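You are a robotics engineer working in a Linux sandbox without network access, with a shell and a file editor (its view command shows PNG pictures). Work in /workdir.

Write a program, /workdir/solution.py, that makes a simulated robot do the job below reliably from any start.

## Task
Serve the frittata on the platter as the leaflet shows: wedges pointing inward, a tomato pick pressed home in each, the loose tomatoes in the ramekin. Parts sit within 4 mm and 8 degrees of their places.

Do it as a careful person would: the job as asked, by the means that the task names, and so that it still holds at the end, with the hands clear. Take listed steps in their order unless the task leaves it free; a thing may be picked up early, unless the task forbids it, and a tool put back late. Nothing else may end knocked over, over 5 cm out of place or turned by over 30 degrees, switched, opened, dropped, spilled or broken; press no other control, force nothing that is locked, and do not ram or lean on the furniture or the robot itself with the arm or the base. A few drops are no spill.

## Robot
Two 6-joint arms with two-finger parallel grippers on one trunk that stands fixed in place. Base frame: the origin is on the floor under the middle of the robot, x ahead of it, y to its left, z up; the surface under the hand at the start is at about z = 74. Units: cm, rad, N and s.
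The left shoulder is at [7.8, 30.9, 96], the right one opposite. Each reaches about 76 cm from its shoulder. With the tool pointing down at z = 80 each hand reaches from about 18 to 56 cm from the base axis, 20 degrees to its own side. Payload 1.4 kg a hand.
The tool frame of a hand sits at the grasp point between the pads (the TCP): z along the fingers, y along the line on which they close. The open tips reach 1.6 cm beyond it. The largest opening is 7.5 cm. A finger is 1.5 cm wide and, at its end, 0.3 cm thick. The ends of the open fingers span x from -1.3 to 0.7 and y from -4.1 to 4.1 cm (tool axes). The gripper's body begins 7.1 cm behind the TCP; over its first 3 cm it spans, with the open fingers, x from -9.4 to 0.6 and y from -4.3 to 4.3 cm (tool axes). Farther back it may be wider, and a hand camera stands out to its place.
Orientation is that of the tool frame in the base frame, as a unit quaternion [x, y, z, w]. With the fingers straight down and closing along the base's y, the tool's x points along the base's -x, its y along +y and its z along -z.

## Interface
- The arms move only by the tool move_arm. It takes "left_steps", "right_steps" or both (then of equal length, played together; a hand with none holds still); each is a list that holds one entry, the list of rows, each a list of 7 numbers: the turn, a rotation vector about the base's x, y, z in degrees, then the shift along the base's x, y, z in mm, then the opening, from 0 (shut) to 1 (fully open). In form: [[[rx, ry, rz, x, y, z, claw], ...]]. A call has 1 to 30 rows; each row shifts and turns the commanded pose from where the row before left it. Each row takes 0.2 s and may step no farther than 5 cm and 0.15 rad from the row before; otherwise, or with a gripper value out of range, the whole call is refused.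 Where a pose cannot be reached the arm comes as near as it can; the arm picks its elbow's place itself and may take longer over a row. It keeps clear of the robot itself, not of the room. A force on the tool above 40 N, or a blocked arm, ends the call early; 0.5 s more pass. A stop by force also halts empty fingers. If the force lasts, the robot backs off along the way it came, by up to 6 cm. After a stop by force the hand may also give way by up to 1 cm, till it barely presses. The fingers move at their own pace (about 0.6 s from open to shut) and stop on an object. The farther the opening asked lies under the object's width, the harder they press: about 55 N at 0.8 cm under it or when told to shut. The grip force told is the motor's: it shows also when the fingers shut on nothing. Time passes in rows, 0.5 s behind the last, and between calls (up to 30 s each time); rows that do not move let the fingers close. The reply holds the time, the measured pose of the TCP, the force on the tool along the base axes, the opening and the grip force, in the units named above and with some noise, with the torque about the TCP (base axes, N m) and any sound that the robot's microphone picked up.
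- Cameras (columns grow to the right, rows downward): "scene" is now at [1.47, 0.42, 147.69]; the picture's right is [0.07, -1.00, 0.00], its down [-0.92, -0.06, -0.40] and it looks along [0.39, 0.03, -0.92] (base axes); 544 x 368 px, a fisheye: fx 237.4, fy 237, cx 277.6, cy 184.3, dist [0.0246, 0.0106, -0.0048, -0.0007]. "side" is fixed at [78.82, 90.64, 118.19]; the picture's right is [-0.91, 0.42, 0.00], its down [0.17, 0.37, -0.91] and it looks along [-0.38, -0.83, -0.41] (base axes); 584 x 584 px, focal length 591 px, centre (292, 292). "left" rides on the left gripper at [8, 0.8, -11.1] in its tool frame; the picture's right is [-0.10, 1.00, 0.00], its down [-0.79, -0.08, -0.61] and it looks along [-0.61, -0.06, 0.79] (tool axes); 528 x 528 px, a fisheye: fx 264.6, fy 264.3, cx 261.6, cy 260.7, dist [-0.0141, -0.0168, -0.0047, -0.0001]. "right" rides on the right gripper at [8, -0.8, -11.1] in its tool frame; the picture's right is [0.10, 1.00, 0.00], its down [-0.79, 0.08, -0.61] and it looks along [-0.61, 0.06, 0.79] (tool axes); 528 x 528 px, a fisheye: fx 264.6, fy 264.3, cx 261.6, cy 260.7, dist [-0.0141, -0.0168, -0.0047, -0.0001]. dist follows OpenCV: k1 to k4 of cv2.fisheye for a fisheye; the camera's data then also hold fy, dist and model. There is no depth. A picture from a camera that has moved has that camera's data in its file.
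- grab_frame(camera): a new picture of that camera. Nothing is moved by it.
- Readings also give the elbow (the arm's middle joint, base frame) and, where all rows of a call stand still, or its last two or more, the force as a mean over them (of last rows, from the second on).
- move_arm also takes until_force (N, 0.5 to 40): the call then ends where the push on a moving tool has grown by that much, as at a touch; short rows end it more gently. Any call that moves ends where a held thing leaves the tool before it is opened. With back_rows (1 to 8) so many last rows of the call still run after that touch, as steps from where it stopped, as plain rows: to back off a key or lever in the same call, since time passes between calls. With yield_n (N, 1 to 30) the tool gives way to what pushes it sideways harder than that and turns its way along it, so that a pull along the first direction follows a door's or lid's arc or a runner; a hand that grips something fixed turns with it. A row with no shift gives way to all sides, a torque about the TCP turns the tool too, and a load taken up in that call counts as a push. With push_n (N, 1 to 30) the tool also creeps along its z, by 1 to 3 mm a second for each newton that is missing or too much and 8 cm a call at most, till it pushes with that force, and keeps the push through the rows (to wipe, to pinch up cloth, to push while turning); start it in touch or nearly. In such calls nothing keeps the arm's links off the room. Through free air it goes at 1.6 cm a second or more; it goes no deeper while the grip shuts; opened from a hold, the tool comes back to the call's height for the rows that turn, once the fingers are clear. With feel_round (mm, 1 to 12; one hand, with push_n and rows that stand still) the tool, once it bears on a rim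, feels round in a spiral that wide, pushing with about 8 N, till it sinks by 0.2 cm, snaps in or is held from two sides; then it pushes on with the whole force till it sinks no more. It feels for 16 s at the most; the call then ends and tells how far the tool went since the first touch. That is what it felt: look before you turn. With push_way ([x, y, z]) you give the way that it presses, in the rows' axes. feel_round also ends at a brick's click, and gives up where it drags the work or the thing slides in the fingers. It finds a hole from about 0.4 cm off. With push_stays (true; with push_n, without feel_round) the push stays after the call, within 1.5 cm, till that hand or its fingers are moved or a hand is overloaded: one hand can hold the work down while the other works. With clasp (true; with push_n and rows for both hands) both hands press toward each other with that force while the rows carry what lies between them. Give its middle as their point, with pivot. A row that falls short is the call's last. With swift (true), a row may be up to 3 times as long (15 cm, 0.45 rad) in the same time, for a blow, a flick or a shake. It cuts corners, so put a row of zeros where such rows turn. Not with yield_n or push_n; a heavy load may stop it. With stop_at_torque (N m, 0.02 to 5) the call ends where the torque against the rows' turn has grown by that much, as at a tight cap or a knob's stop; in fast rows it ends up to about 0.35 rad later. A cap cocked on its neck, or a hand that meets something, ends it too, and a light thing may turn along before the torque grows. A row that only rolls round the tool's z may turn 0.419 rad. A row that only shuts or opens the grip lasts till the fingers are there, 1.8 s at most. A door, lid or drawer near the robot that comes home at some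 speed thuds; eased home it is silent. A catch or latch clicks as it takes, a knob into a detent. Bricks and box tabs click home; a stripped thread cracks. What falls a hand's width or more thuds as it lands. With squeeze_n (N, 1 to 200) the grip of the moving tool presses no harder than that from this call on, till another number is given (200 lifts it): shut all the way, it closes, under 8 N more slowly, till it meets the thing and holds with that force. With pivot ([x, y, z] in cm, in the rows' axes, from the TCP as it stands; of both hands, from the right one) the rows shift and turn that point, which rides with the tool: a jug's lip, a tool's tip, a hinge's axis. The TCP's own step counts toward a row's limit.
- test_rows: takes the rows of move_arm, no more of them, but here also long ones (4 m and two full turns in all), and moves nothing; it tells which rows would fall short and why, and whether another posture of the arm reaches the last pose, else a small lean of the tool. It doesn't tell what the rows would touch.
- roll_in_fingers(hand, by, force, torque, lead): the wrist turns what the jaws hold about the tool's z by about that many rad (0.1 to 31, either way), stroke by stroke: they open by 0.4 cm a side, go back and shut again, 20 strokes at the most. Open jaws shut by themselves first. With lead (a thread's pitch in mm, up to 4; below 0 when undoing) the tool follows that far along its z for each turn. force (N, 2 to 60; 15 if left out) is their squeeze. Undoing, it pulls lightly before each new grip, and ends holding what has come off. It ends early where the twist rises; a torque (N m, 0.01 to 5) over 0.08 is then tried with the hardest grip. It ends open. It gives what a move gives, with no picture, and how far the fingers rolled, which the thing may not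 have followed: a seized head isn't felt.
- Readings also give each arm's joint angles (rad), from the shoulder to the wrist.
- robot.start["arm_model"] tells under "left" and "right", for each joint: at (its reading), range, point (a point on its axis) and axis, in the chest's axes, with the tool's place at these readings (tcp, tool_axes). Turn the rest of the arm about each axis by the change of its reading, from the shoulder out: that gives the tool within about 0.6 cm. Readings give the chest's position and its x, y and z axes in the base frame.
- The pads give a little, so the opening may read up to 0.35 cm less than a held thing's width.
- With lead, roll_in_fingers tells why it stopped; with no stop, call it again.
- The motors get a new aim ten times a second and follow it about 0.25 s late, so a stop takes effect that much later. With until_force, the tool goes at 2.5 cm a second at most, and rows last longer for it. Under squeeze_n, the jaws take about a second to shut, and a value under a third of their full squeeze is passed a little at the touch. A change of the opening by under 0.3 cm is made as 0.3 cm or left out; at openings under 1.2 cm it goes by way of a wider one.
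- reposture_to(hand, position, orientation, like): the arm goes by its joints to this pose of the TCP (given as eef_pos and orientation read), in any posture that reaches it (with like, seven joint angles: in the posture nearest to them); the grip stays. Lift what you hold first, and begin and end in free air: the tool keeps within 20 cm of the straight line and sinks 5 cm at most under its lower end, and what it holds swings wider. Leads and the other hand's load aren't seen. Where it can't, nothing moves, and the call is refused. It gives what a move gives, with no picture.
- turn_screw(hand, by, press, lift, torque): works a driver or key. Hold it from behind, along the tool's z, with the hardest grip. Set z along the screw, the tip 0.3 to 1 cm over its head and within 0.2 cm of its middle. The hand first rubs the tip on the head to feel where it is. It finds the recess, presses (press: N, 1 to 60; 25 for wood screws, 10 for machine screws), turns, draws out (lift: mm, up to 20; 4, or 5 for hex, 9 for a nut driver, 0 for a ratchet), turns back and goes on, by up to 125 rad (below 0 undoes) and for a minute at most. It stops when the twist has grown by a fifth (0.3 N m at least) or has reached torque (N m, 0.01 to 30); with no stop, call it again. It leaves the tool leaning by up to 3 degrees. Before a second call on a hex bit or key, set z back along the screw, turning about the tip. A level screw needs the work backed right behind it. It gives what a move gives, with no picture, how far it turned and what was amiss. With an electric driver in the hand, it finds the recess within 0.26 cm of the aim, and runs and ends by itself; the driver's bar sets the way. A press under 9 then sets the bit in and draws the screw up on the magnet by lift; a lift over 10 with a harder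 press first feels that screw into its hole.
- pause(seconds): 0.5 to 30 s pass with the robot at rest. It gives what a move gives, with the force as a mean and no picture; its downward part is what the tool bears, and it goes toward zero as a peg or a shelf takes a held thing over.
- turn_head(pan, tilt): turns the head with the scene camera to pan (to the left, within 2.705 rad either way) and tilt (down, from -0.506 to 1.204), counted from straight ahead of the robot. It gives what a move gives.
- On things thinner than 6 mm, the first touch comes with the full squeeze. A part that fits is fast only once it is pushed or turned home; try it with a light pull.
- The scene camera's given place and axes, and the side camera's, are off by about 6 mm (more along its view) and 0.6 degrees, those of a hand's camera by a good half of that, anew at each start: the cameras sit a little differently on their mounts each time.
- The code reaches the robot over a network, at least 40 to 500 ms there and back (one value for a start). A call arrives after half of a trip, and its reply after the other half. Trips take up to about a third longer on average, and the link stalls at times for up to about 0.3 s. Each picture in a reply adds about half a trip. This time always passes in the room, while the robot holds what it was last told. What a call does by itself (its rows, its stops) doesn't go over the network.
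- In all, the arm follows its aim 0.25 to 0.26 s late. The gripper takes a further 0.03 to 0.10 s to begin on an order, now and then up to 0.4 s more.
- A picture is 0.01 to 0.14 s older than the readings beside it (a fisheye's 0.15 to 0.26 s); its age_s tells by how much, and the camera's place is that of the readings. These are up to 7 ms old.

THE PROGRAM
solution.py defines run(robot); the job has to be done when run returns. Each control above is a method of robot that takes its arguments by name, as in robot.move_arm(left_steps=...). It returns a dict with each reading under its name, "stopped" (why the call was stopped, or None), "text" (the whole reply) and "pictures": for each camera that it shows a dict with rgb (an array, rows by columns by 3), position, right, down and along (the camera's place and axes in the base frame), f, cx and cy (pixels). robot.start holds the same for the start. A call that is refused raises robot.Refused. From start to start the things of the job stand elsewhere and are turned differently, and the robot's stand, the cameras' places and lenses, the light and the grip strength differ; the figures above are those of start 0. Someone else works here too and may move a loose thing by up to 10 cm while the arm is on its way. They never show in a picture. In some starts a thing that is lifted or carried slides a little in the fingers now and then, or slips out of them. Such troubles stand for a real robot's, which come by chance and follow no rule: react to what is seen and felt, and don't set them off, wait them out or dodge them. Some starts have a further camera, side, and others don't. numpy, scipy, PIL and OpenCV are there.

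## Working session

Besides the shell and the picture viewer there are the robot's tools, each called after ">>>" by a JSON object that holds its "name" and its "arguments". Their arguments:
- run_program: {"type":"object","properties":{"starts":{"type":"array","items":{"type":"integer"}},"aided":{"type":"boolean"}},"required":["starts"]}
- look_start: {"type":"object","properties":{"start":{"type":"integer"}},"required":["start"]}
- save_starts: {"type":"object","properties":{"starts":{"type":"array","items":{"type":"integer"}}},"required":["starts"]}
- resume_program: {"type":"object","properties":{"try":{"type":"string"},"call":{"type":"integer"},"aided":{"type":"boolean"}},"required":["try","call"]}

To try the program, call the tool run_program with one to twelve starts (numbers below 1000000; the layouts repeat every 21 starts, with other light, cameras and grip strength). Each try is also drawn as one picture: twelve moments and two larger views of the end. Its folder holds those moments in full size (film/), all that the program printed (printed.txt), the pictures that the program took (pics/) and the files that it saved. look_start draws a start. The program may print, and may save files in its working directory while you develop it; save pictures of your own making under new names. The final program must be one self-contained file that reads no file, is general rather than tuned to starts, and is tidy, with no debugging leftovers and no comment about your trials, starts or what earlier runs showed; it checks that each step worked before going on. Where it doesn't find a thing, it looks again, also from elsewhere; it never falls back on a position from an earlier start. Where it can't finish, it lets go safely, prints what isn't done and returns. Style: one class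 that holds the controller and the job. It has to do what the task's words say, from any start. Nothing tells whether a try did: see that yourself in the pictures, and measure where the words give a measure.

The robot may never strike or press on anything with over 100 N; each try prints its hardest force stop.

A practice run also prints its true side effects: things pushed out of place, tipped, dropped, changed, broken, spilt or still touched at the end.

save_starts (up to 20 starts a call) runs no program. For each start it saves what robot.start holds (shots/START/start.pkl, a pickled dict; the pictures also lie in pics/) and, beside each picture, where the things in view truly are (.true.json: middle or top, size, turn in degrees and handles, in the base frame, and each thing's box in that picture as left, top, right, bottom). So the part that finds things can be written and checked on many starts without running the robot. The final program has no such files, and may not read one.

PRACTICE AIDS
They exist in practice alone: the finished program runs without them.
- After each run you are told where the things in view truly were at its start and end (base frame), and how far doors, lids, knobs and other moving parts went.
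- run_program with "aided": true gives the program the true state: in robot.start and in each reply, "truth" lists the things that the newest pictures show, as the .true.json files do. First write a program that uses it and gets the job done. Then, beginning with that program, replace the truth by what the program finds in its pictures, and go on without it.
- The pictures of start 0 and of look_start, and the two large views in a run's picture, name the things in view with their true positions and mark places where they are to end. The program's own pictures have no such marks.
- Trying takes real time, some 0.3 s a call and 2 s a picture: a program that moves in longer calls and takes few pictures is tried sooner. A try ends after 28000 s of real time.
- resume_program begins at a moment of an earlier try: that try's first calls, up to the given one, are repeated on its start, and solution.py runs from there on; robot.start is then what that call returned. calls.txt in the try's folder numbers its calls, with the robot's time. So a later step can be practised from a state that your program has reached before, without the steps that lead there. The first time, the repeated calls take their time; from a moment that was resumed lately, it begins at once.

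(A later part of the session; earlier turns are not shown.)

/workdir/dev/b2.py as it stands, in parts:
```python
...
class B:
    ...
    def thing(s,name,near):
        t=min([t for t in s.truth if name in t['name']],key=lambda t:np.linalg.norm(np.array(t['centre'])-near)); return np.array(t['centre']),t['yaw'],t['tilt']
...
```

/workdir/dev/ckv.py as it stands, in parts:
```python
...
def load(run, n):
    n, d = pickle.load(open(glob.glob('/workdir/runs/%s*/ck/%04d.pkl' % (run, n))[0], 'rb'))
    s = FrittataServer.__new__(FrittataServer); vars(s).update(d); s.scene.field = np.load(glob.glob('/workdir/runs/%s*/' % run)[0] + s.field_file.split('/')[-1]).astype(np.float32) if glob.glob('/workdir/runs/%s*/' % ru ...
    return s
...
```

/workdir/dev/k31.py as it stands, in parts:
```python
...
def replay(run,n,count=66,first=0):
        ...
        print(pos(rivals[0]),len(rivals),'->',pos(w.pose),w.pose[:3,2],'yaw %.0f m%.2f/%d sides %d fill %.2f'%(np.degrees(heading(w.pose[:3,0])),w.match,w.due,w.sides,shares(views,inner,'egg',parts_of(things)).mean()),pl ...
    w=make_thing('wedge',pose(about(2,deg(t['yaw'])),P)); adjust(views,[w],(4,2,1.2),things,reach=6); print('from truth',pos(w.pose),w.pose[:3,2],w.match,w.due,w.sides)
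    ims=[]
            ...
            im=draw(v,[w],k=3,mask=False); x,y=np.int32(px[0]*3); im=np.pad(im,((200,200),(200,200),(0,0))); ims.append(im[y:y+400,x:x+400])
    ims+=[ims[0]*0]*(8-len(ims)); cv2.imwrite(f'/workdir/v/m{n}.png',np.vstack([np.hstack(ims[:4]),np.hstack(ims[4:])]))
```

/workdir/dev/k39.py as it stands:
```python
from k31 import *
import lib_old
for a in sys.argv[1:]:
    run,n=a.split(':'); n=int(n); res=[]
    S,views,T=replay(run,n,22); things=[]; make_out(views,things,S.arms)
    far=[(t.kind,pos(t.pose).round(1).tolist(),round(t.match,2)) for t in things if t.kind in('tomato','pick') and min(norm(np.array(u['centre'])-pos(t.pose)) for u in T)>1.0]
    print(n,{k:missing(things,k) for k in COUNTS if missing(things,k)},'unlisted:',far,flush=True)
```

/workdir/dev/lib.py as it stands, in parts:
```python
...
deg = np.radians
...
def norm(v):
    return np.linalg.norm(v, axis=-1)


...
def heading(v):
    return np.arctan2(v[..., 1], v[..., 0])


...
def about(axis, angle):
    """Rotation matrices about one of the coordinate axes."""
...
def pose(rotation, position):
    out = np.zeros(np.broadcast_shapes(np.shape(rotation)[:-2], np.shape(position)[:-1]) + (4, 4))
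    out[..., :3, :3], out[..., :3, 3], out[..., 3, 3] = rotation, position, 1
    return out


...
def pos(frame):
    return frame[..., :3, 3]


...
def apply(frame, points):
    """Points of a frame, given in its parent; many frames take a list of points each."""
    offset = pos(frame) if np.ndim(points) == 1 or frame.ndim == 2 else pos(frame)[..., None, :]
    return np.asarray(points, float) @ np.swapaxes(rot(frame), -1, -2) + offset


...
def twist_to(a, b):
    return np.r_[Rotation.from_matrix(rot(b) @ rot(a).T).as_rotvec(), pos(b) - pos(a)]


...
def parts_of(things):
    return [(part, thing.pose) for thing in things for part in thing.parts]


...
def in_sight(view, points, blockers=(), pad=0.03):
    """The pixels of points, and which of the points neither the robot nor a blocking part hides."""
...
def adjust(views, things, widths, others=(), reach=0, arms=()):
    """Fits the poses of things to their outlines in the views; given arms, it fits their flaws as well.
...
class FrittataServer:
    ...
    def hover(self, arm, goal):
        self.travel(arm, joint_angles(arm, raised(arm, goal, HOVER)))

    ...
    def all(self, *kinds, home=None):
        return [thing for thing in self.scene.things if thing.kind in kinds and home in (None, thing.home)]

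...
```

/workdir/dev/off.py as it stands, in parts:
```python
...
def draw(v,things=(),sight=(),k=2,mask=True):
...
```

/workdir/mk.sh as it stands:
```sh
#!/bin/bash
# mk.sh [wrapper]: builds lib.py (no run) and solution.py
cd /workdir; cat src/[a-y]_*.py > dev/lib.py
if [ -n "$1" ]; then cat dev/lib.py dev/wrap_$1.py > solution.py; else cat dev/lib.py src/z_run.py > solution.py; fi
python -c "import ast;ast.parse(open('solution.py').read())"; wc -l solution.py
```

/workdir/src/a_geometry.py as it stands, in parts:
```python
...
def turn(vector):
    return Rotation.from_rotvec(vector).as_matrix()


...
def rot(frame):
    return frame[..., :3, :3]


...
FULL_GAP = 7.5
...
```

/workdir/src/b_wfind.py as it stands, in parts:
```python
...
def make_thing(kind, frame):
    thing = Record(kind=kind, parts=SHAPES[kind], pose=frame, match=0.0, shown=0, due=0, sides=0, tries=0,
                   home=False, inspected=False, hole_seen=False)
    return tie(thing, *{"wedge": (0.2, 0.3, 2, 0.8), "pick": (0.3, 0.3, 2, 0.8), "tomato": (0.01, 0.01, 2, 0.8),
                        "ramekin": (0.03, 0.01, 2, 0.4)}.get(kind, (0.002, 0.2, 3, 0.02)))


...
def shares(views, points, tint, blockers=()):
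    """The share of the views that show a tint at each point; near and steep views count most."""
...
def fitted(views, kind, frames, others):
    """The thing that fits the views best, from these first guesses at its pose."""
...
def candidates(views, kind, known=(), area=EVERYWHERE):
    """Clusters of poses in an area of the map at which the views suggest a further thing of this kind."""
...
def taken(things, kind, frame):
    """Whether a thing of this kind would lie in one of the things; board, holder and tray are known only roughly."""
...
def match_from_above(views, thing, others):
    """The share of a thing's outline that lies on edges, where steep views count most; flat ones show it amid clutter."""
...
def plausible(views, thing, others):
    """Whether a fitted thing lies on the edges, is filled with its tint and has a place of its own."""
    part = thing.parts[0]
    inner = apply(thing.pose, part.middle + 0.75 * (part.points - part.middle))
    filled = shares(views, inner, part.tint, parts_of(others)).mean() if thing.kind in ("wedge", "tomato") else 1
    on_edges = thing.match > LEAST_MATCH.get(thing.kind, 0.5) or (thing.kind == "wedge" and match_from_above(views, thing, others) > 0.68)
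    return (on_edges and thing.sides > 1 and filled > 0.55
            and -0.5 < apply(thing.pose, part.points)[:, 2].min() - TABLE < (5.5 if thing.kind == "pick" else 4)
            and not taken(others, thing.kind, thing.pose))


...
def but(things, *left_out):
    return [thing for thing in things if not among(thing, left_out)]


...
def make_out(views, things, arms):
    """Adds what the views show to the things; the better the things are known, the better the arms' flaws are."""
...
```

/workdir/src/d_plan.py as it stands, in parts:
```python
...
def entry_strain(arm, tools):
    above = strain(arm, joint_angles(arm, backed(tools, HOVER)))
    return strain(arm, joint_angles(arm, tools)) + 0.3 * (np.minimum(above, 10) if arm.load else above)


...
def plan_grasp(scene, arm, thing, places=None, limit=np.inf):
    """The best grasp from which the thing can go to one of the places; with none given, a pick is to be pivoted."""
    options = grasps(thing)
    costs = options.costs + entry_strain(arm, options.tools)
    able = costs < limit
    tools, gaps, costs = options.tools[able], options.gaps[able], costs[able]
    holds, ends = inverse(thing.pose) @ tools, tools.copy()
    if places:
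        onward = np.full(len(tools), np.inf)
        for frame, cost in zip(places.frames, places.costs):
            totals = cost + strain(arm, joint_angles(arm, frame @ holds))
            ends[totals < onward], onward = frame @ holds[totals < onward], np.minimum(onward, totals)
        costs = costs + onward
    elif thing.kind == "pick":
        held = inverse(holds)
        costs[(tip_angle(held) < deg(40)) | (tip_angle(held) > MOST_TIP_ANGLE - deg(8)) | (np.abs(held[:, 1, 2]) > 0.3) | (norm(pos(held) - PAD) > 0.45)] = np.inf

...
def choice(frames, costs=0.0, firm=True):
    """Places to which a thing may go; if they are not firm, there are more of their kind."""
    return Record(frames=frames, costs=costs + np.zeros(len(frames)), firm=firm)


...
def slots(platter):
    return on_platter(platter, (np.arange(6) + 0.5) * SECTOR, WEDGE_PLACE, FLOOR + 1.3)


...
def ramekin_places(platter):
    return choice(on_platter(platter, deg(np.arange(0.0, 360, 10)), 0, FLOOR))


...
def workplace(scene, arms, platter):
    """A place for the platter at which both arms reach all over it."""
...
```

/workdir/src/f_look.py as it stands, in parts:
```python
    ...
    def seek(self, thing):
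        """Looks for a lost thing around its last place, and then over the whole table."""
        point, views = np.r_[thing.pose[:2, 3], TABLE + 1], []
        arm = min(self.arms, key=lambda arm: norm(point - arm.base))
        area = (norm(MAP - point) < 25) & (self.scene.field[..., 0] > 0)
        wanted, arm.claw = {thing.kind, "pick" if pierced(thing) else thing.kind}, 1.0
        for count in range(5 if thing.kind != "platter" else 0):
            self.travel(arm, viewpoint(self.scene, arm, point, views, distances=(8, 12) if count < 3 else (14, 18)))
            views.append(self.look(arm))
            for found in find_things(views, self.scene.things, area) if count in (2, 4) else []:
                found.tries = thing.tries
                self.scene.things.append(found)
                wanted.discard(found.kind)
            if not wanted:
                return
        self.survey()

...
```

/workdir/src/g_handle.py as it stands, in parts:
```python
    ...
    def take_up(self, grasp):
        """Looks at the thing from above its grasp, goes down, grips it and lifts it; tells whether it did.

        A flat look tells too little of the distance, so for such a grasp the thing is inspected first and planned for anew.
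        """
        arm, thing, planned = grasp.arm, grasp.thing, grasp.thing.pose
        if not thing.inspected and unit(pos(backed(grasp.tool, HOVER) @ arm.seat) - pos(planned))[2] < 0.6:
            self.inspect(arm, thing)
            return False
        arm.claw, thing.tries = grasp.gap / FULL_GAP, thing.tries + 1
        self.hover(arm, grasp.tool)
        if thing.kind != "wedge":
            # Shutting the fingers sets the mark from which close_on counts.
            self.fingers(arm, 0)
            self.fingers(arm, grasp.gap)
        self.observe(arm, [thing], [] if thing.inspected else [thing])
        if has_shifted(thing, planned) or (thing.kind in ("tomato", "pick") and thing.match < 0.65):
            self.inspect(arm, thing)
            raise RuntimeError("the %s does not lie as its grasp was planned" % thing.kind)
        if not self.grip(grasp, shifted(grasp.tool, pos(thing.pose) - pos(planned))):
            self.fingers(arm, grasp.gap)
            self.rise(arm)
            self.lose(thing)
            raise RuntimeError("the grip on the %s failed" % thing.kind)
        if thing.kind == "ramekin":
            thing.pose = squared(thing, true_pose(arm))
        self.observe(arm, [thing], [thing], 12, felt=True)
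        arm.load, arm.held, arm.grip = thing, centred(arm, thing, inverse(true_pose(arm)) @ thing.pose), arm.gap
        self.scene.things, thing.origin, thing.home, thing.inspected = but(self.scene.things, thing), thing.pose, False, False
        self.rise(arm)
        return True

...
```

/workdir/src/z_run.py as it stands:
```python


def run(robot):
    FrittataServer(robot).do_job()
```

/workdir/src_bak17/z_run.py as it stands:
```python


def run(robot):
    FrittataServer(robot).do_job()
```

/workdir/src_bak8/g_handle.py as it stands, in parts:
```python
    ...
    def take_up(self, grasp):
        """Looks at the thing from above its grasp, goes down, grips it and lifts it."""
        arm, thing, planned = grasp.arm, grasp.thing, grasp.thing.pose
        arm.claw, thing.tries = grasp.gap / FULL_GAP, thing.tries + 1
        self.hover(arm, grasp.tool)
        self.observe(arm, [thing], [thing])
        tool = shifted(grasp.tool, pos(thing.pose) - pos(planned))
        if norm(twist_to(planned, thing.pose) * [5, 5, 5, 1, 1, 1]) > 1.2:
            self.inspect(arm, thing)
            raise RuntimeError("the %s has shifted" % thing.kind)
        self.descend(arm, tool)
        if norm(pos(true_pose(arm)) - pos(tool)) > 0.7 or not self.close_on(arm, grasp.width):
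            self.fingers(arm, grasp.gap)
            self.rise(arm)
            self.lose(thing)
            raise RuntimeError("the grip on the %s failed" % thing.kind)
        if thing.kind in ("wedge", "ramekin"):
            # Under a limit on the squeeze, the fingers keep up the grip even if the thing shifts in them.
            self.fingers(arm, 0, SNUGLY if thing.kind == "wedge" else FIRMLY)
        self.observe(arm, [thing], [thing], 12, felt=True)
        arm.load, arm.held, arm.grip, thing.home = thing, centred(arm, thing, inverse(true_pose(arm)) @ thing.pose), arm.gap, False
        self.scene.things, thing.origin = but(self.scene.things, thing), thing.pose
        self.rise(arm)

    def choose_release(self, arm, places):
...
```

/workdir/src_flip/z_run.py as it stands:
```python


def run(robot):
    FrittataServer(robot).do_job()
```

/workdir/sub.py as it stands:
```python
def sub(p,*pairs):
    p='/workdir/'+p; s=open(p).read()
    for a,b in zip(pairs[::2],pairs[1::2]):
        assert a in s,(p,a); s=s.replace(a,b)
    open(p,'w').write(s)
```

```bash
cd /workdir; cat /tmp/o1.txt /tmp/o2.txt; cp -r src src_bak18; cat > /tmp/e3.py <<'EOF'
from sub import sub
sub('src/b_wfind.py', 'sides=0, tries=0,\n', 'sides=0, tries=0, failed=(),\n')
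sub('src/f_look.py', 'found.tries = thing.tries\n', 'found.tries, found.failed = thing.tries, thing.failed\n')
sub('src/d_plan.py',
'''    costs = options.costs + entry_strain(arm, options.tools)
    able = costs < limit
''',
'''    costs = options.costs + entry_strain(arm, options.tools)
    for tool in thing.failed[1:]:
        # One failure may be chance; after more, other grasps get their turn.
        costs = costs + 2 * np.exp(-((rot(options.tools) - rot(tool)) ** 2).sum((1, 2)) / 0.36)
    able = costs < limit
''')
sub('src/g_handle.py',
'''        arm.claw, thing.tries = grasp.gap / FULL_GAP, thing.tries + 1
        self.hover(arm, grasp.tool)
''',
'''        arm.claw, thing.tries, thing.failed = grasp.gap / FULL_GAP, thing.tries + 1, (*thing.failed, grasp.tool)
        self.hover(arm, grasp.tool)
''',
'''        self.scene.things, thing.origin, thing.home, thing.inspected = but(self.scene.things, thing), thing.pose, False, False
''',
'''        self.scene.things, thing.origin = but(self.scene.things, thing), thing.pose
        thing.home, thing.inspected, thing.failed = False, False, ()
''')
EOF
PYTHONPATH=. python /tmp/e3.py; sleep 100; cat /tmp/o1.txt /tmp/o2.txt; ./mk.sh; grep -n "Record(kind\|Record(\*\*\|vars(" src/*.py; grep -n "plan_grasp(" src/*.py; grep -n "^def rot" -A3 src/a_geometry.py
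```

```text
204 {} unlisted: [('pick', [54.1, -33.0, 78.3], np.float64(0.85)), ('pick', [28.5, -13.2, 75.2], np.float64(0.86))]
214 {'wedge': 1} unlisted: [('pick', [44.8, -30.2, 75.8], np.float64(0.79)), ('pick', [23.0, -24.4, 75.2], np.float64(0.9))]
219 {} unlisted: [('pick', [68.7, -32.8, 75.2], np.float64(0.86)), ('pick', [27.1, -13.7, 75.2], np.float64(0.91))]
204 {} unlisted: [('pick', [54.1, -33.0, 78.3], np.float64(0.85)), ('pick', [28.5, -13.2, 75.2], np.float64(0.86))]
205 {} unlisted: [('pick', [29.5, -26.8, 75.2], np.float64(0.9)), ('pick', [41.4, -24.0, 75.2], np.float64(0.92))]
206 {} unlisted: [('pick', [53.1, -44.7, 75.2], np.float64(0.76)), ('pick', [29.2, -9.6, 75.2], np.float64(0.89))]
207 {} unlisted: [('pick', [47.3, -30.7, 75.2], np.float64(0.87)), ('pick', [26.8, -27.6, 75.2], np.float64(0.85))]
2388 solution.py
src/b_wfind.py:33:    thing = Record(kind=kind, parts=SHAPES[kind], pose=frame, match=0.0, shown=0, due=0, sides=0, tries=0, failed=(),
src/d_plan.py:128:def plan_grasp(scene, arm, thing, places=None, limit=np.inf):
src/h_job.py:9:                grasp = plan_grasp(self.scene, arm, thing, places(arm, thing), limit)
75:def rot(frame):
76-    return frame[..., :3, :3]
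77-
78-
```

```bash
cd /workdir/dev; ls ../runs/078_start214/pics/*.json | sed 's/.*\///; s/.json//' | sort -n | head -75 | tr '\n' ' '; cat > k41.py <<'EOF'
from k31 import *
n=214; S,views,T=replay('078',n,22); things=[]; make_out(views,things,S.arms)
for u in T:
    if 'wedge' in u['name'] and min(norm(np.array(u['centre'])-pos(t.pose)) for t in things)>1: P=np.array(u['centre']); U=u
print('missed',U)
for rivals in candidates(views,'wedge',things)[:5]:
    w=fitted(views,'wedge',rivals,things); part=w.parts[0]; inner=apply(w.pose,part.middle+.75*(part.points-part.middle))
    print(pos(rivals[0]),len(rivals),'->',pos(w.pose),w.pose[:3,2],'yaw %.0f m%.2f/%.2f/%d sides %d fill %.2f'%(np.degrees(heading(w.pose[:3,0])),w.match,match_from_above(views,w,things),w.due,w.sides,shares(views,inner,'egg',parts_of(things)).mean()),plausible(views,w,things),taken(things,'wedge',rivals[0]))
w=make_thing('wedge',pose(about(2,deg(U['yaw'])),P)); adjust(views,[w],(4,2,1.2),things,reach=6); print('from truth',pos(w.pose),w.pose[:3,2],w.match,w.due,w.sides)
ims=[]
for v in sorted(views,key=lambda v:norm(pos(v.eye)-P)):
    px,seen=in_sight(v,np.array([P]))
    if seen[0] and len(ims)<8:
        im=draw(v,[w],k=3,mask=False); x,y=np.int32(px[0]*3); im=np.pad(im,((200,200),(200,200),(0,0))); ims.append(im[y:y+400,x:x+400])
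ims+=[ims[0]*0]*(8-len(ims)); cv2.imwrite(f'/workdir/v/m{n}.png',np.vstack([np.hstack(ims[:4]),np.hstack(ims[4:])]))
EOF
OMP_NUM_THREADS=1 python k41.py; cat /tmp/o1.txt /tmp/o2.txt | cut -c1-150
```

```text
000_left 000_right 000_scene 000_side 006_left 009_left 012_left 014_left 017_left 019_left 022_left 024_left 027_left 030_left 033_left 037_right 040_right 043_right 045_right 048_right 050_right 053_right 055_right 058_right 060_right 063_right 070_right 077_right 083_right 091_right 093_right 117_right 119_right 122_right 128_right 138_right 143_right 145_right 156_right 158_right 163_right 170_right 173_right 175_right 182_right 188_right 192_right 195_right 198_right 203_right 209_right 216_right 221_right 223_right 228_right 230_right 232_right 239_right 243_right 247_right 249_right 257_right 260_right 262_right 264_right 266_right 269_right 276_left 278_left 280_left 282_left 284_left 286_left 289_left 291_left missed {'name': 'frittata wedge', 'centre': [70.3, 25.9, 75.3], 'size': [8.8, 5.1, 2.6], 'yaw': -112.0, 'tilt': 0, 'foot_top_z': [74.0, 76.6]}
[70.4 26.4 75.3] 4 -> [70.39 26.5  74.81] [-0.01  0.02  1.  ] yaw -112 m0.92/0.94/1044 sides 14 fill 0.95 True False
[55.2 72.4 76.5] 4 -> [52.46 70.4  77.09] [ 0.17 -0.04  0.98] yaw 6 m0.26/0.27/886 sides 0 fill 1.00 False False
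[60.4 56.4 76.5] 4 -> [62.09 57.4  75.23] [ 0.2  -0.2   0.96] yaw -152 m0.49/0.43/1097 sides 7 fill 0.73 False False
[60.4 49.2 76.5] 4 -> [57.82 48.69 77.11] [ 0.35 -0.    0.94] yaw -6 m0.49/0.46/1144 sides 5 fill 0.78 False False
[56.  69.6 76.5] 4 -> [55.32 68.57 76.61] [-0.06 -0.02  1.  ] yaw 106 m0.48/0.47/916 sides 6 fill 0.99 False False
from truth [70.39 26.5  74.81] [-0.01  0.02  1.  ] 0.9175455417066155 1043 14
214 {'wedge': 1} unlisted: [('pick', [44.8, -30.2, 75.8], np.float64(0.79)), ('pick', [23.0, -24.4, 75.2], np.float64(0.9))]
219 {} unlisted: [('pick', [68.7, -32.8, 75.2], np.float64(0.86)), ('pick', [27.1, -13.7, 75.2], np.float64(0.91))]
221 {} unlisted: [('pick', [48.9, -28.5, 75.2], np.float64(0.78)), ('pick', [54.5, -38.9, 75.2], np.float64(0.85))]
200 {} unlisted: [('pick', [48.9, -28.5, 75.2], np.float64(0.78)), ('pick', [54.6, -38.9, 75.2], np.float64(0.83))]
201 {} unlisted: [('pick', [34.0, -46.3, 75.2], np.float64(0.82)), ('pick', [68.5, -28.0, 75.2], np.float64(0.92))]
202 {} unlisted: [('pick', [49.3, -34.5, 75.2], np.float64(0.84)), ('pick', [35.2, -7.1, 75.2], np.float64(0.88))]
204 {} unlisted: [('pick', [54.1, -33.0, 78.3], np.float64(0.85)), ('pick', [28.5, -13.2, 75.2], np.float64(0.86))]
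205 {} unlisted: [('pick', [29.5, -26.8, 75.2], np.float64(0.9)), ('pick', [41.4, -24.0, 75.2], np.float64(0.92))]
206 {} unlisted: [('pick', [53.1, -44.7, 75.2], np.float64(0.76)), ('pick', [29.2, -9.6, 75.2], np.float64(0.89))]
207 {} unlisted: [('pick', [47.3, -30.7, 75.2], np.float64(0.87)), ('pick', [26.8, -27.6, 75.2], np.float64(0.85))]
208 {} unlisted: [('pick', [46.6, -28.9, 75.8], np.float64(0.8)), ('pick', [32.3, -6.4, 75.2], np.float64(0.85))]
209 {} unlisted: [('pick', [53.3, -14.0, 75.2], np.float64(0.87)), ('pick', [26.1, -7.8, 75.2], np.float64(0.83))]
210 {} unlisted: [('pick', [52.3, -41.4, 75.2], np.float64(0.77)), ('pick', [67.4, -39.1, 75.2], np.float64(0.86))]
```

View /workdir/v/m214.png

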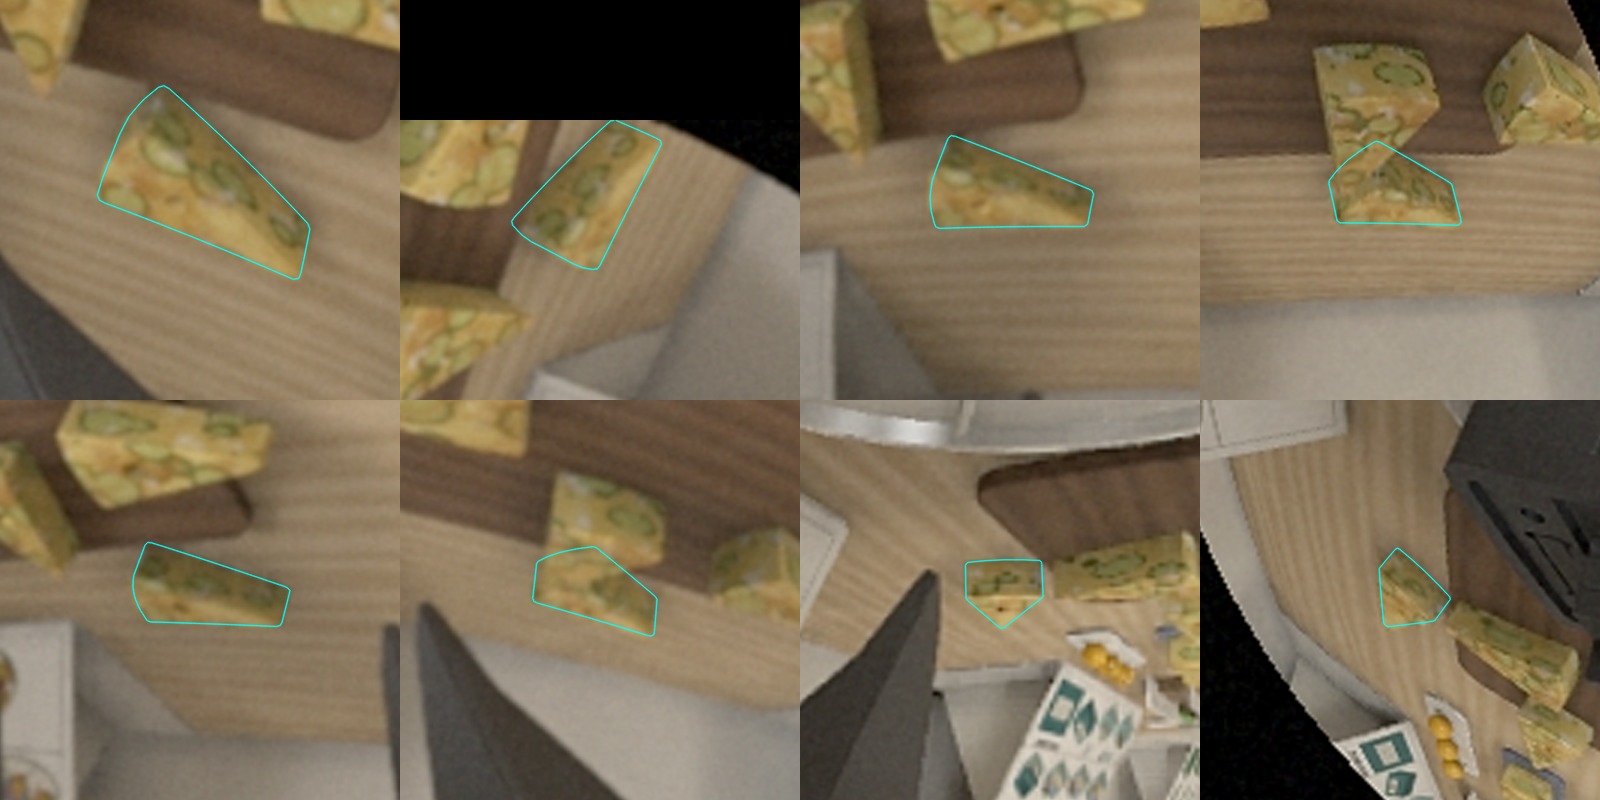

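```bash
cd /workdir; cat > /tmp/e4.py <<'EOF'
from sub import sub
sub('src/b_wfind.py', 'and -0.5 < apply(thing.pose', 'and -0.9 < apply(thing.pose')
EOF
PYTHONPATH=. python /tmp/e4.py; ./mk.sh; cd dev; cat > k42.py <<'EOF'
from k31 import *
S,H=pickle.load(open('/tmp/S219.pkl','rb'))
for t in S.scene.things: t.failed=()
S.scene.lane=np.linspace(pos(S.platter.pose),workplace(S.scene,S.arms,S.platter),12)
for kind,arm,pl in (('pick',S.right,None),('tomato',S.right,None),('ramekin',S.right,ramekin_places(S.platter)),('wedge',S.left,choice(slots(S.platter)[:2]))):
    t=S.all(kind)[0]; out=[]
    for i in range(7):
        g=plan_grasp(S.scene,arm,t,pl,7)
        if g is None: out.append(None); break
        out.append('%.1f:%d°'%(g.cost,np.degrees(norm(twist_to(t.failed[0],g.tool)[:3])) if t.failed else 0)); t.failed=(*t.failed,g.tool)
    print(kind,out)
EOF
OMP_NUM_THREADS=1 python k42.py; (OMP_NUM_THREADS=1 timeout 150 python k39.py 078:214 075:209 075:203 > /tmp/o1.txt 2>&1 &) ; OMP_NUM_THREADS=1 timeout 150 python k39.py 075:208 075:211 078:221; sleep 3; cat /tmp/o1.txt; cd ..; diff -r src_bak17 src
```

```text
2388 solution.py
pick ['2.9:0°', '2.9:0°', '4.7:29°', '5.4:0°', None]
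tomato ['0.2:0°', '0.2:0°', '0.2:180°', '0.3:110°', '0.6:35°', '0.6:149°', '1.1:60°']
ramekin ['0.0:0°', '0.0:0°', '0.0:136°', '0.1:80°', '0.2:43°', '0.6:32°', '0.6:165°']
wedge ['0.5:0°', '0.5:0°', '2.5:0°', '3.3:23°', '3.8:66°', '4.7:169°', '5.0:7°']
208 {} unlisted: [('pick', [46.7, -28.9, 75.7], np.float64(0.79)), ('pick', [32.3, -6.5, 75.2], np.float64(0.85))]
211 {} unlisted: [('pick', [30.1, -34.9, 75.2], np.float64(0.91)), ('pick', [63.8, -41.0, 75.2], np.float64(0.86))]
221 {} unlisted: [('pick', [48.9, -28.5, 75.2], np.float64(0.78)), ('pick', [54.5, -38.9, 75.2], np.float64(0.85))]
214 {} unlisted: [('pick', [44.8, -30.2, 75.8], np.float64(0.78)), ('pick', [23.0, -24.3, 75.2], np.float64(0.89))]
diff -r src_bak17/b_wfind.py src/b_wfind.py
33c33
<     thing = Record(kind=kind, parts=SHAPES[kind], pose=frame, match=0.0, shown=0, due=0, sides=0, tries=0,
---
>     thing = Record(kind=kind, parts=SHAPES[kind], pose=frame, match=0.0, shown=0, due=0, sides=0, tries=0, failed=(),
170c170
<     """Whether a thing of this kind would lie in one of the things."""
---
>     """Whether a thing of this kind would lie in one of the things; board, holder and tray are known only roughly."""
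173c173
<     return any(distance_to(thing, middle)[0] < (0.9 if round_thing else 0.2)
---
>     return any(distance_to(thing, middle)[0] < (0.9 if round_thing and thing.kind not in FIXTURES[1:] else 0.2)
194c194
<             and -0.5 < apply(thing.pose, part.points)[:, 2].min() - TABLE < (5.5 if thing.kind == "pick" else 4)
---
>             and -0.9 < apply(thing.pose, part.points)[:, 2].min() - TABLE < (5.5 if thing.kind == "pick" else 4)
diff -r src_bak17/d_plan.py src/d_plan.py
131a132,134
>     for tool in thing.failed[1:]:
>         # One failure may be chance; after more, other grasps get their turn.
>         costs = costs + 2 * np.exp(-((rot(options.tools) - rot(tool)) ** 2).sum((1, 2)) / 0.36)
364,366c367,369
<     """Lists of postures that end at the goal: the direct way first, then higher ones and ones nearer to the robot."""
<     def lifted(q, up, back):
<         return joint_angles(arm, shifted(tool_pose(arm, q), up * UP - back * polar(q[0])))
---
>     """Lists of postures that end at the goal: the direct way first, then higher ones and ones nearer to the robot or its middle."""
>     def lifted(q, up, back, inward):
>         return joint_angles(arm, shifted(tool_pose(arm, q), up * UP - back * polar(q[0]) - inward * unit(arm.base * [0, 1, 0])))
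369,372c372,381
<     for up, back in ((3, 0), (6, 0), (6, 6), (12, 4), (16, 14)):
<         yield [lifted((start + goal) / 2, up, back), goal]
<         yield [lifted(start, up, back), lifted(goal, up, back), goal]
<         yield [lifted(start, up, back), lifted((start + goal) / 2, up + 3, back + 8), lifted(goal, up, back), goal]
---
>     for up, back, inward in ((3, 0, 0), (6, 0, 0), (6, 6, 0), (12, 4, 0), (6, 0, 5), (12, 0, 10), (16, 14, 0)):
>         first, last = lifted(start, up, back, inward), lifted(goal, up, back, inward)
>         yield [lifted((start + goal) / 2, up, back, inward), goal]
>         yield [first, last, goal]
>         yield [first, lifted((start + goal) / 2, up + 3, 0 if inward else back + 8, 1.5 * inward), last, goal]
> 
> 
> def wrist_reach(arm, q):
>     """How far the wrist is from the axis of the first joint; near it, a small step of the hand swings the whole arm round."""
>     return ((skeleton(arm, q)[3] - arm.base) * polar(q[..., 0])).sum(-1)
382a392
>     reach = min(10, wrist_reach(arm, ends).min() - 1)
388c398,399
<         return np.maximum(needed - clearance(scene, arm, path, gap, load), 0) + 10 * np.maximum(room - joint_room(arm, path), 0)
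---
>         lacks = needed - clearance(scene, arm, path, gap, load), 10 * (room - joint_room(arm, path)), reach - wrist_reach(arm, path)
>         return np.maximum(lacks, 0).sum(0)
diff -r src_bak17/f_look.py src/f_look.py
59c59
<                 found.tries = thing.tries
---
>                 found.tries, found.failed = thing.tries, thing.failed
diff -r src_bak17/g_handle.py src/g_handle.py
13c13
<         arm.claw, thing.tries = grasp.gap / FULL_GAP, thing.tries + 1
---
>         arm.claw, thing.tries, thing.failed = grasp.gap / FULL_GAP, thing.tries + 1, (*thing.failed, grasp.tool)
32c32,33
<         self.scene.things, thing.origin, thing.home, thing.inspected = but(self.scene.things, thing), thing.pose, False, False
---
>         self.scene.things, thing.origin = but(self.scene.things, thing), thing.pose
>         thing.home, thing.inspected, thing.failed = False, False, ()
```

```bash
cd /workdir; cp runs/078_start212/solution.py /workdir/dev/solution_078.py; ./mk.sh; cp -r src src_bak19; python -c "import solution; print(solution.run)"; awk '{ if (length($0) > m) m = length($0) } END { print m }' solution.py
```

```text
2388 solution.py
<function run at 0x7f97fa99e980>
162
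```

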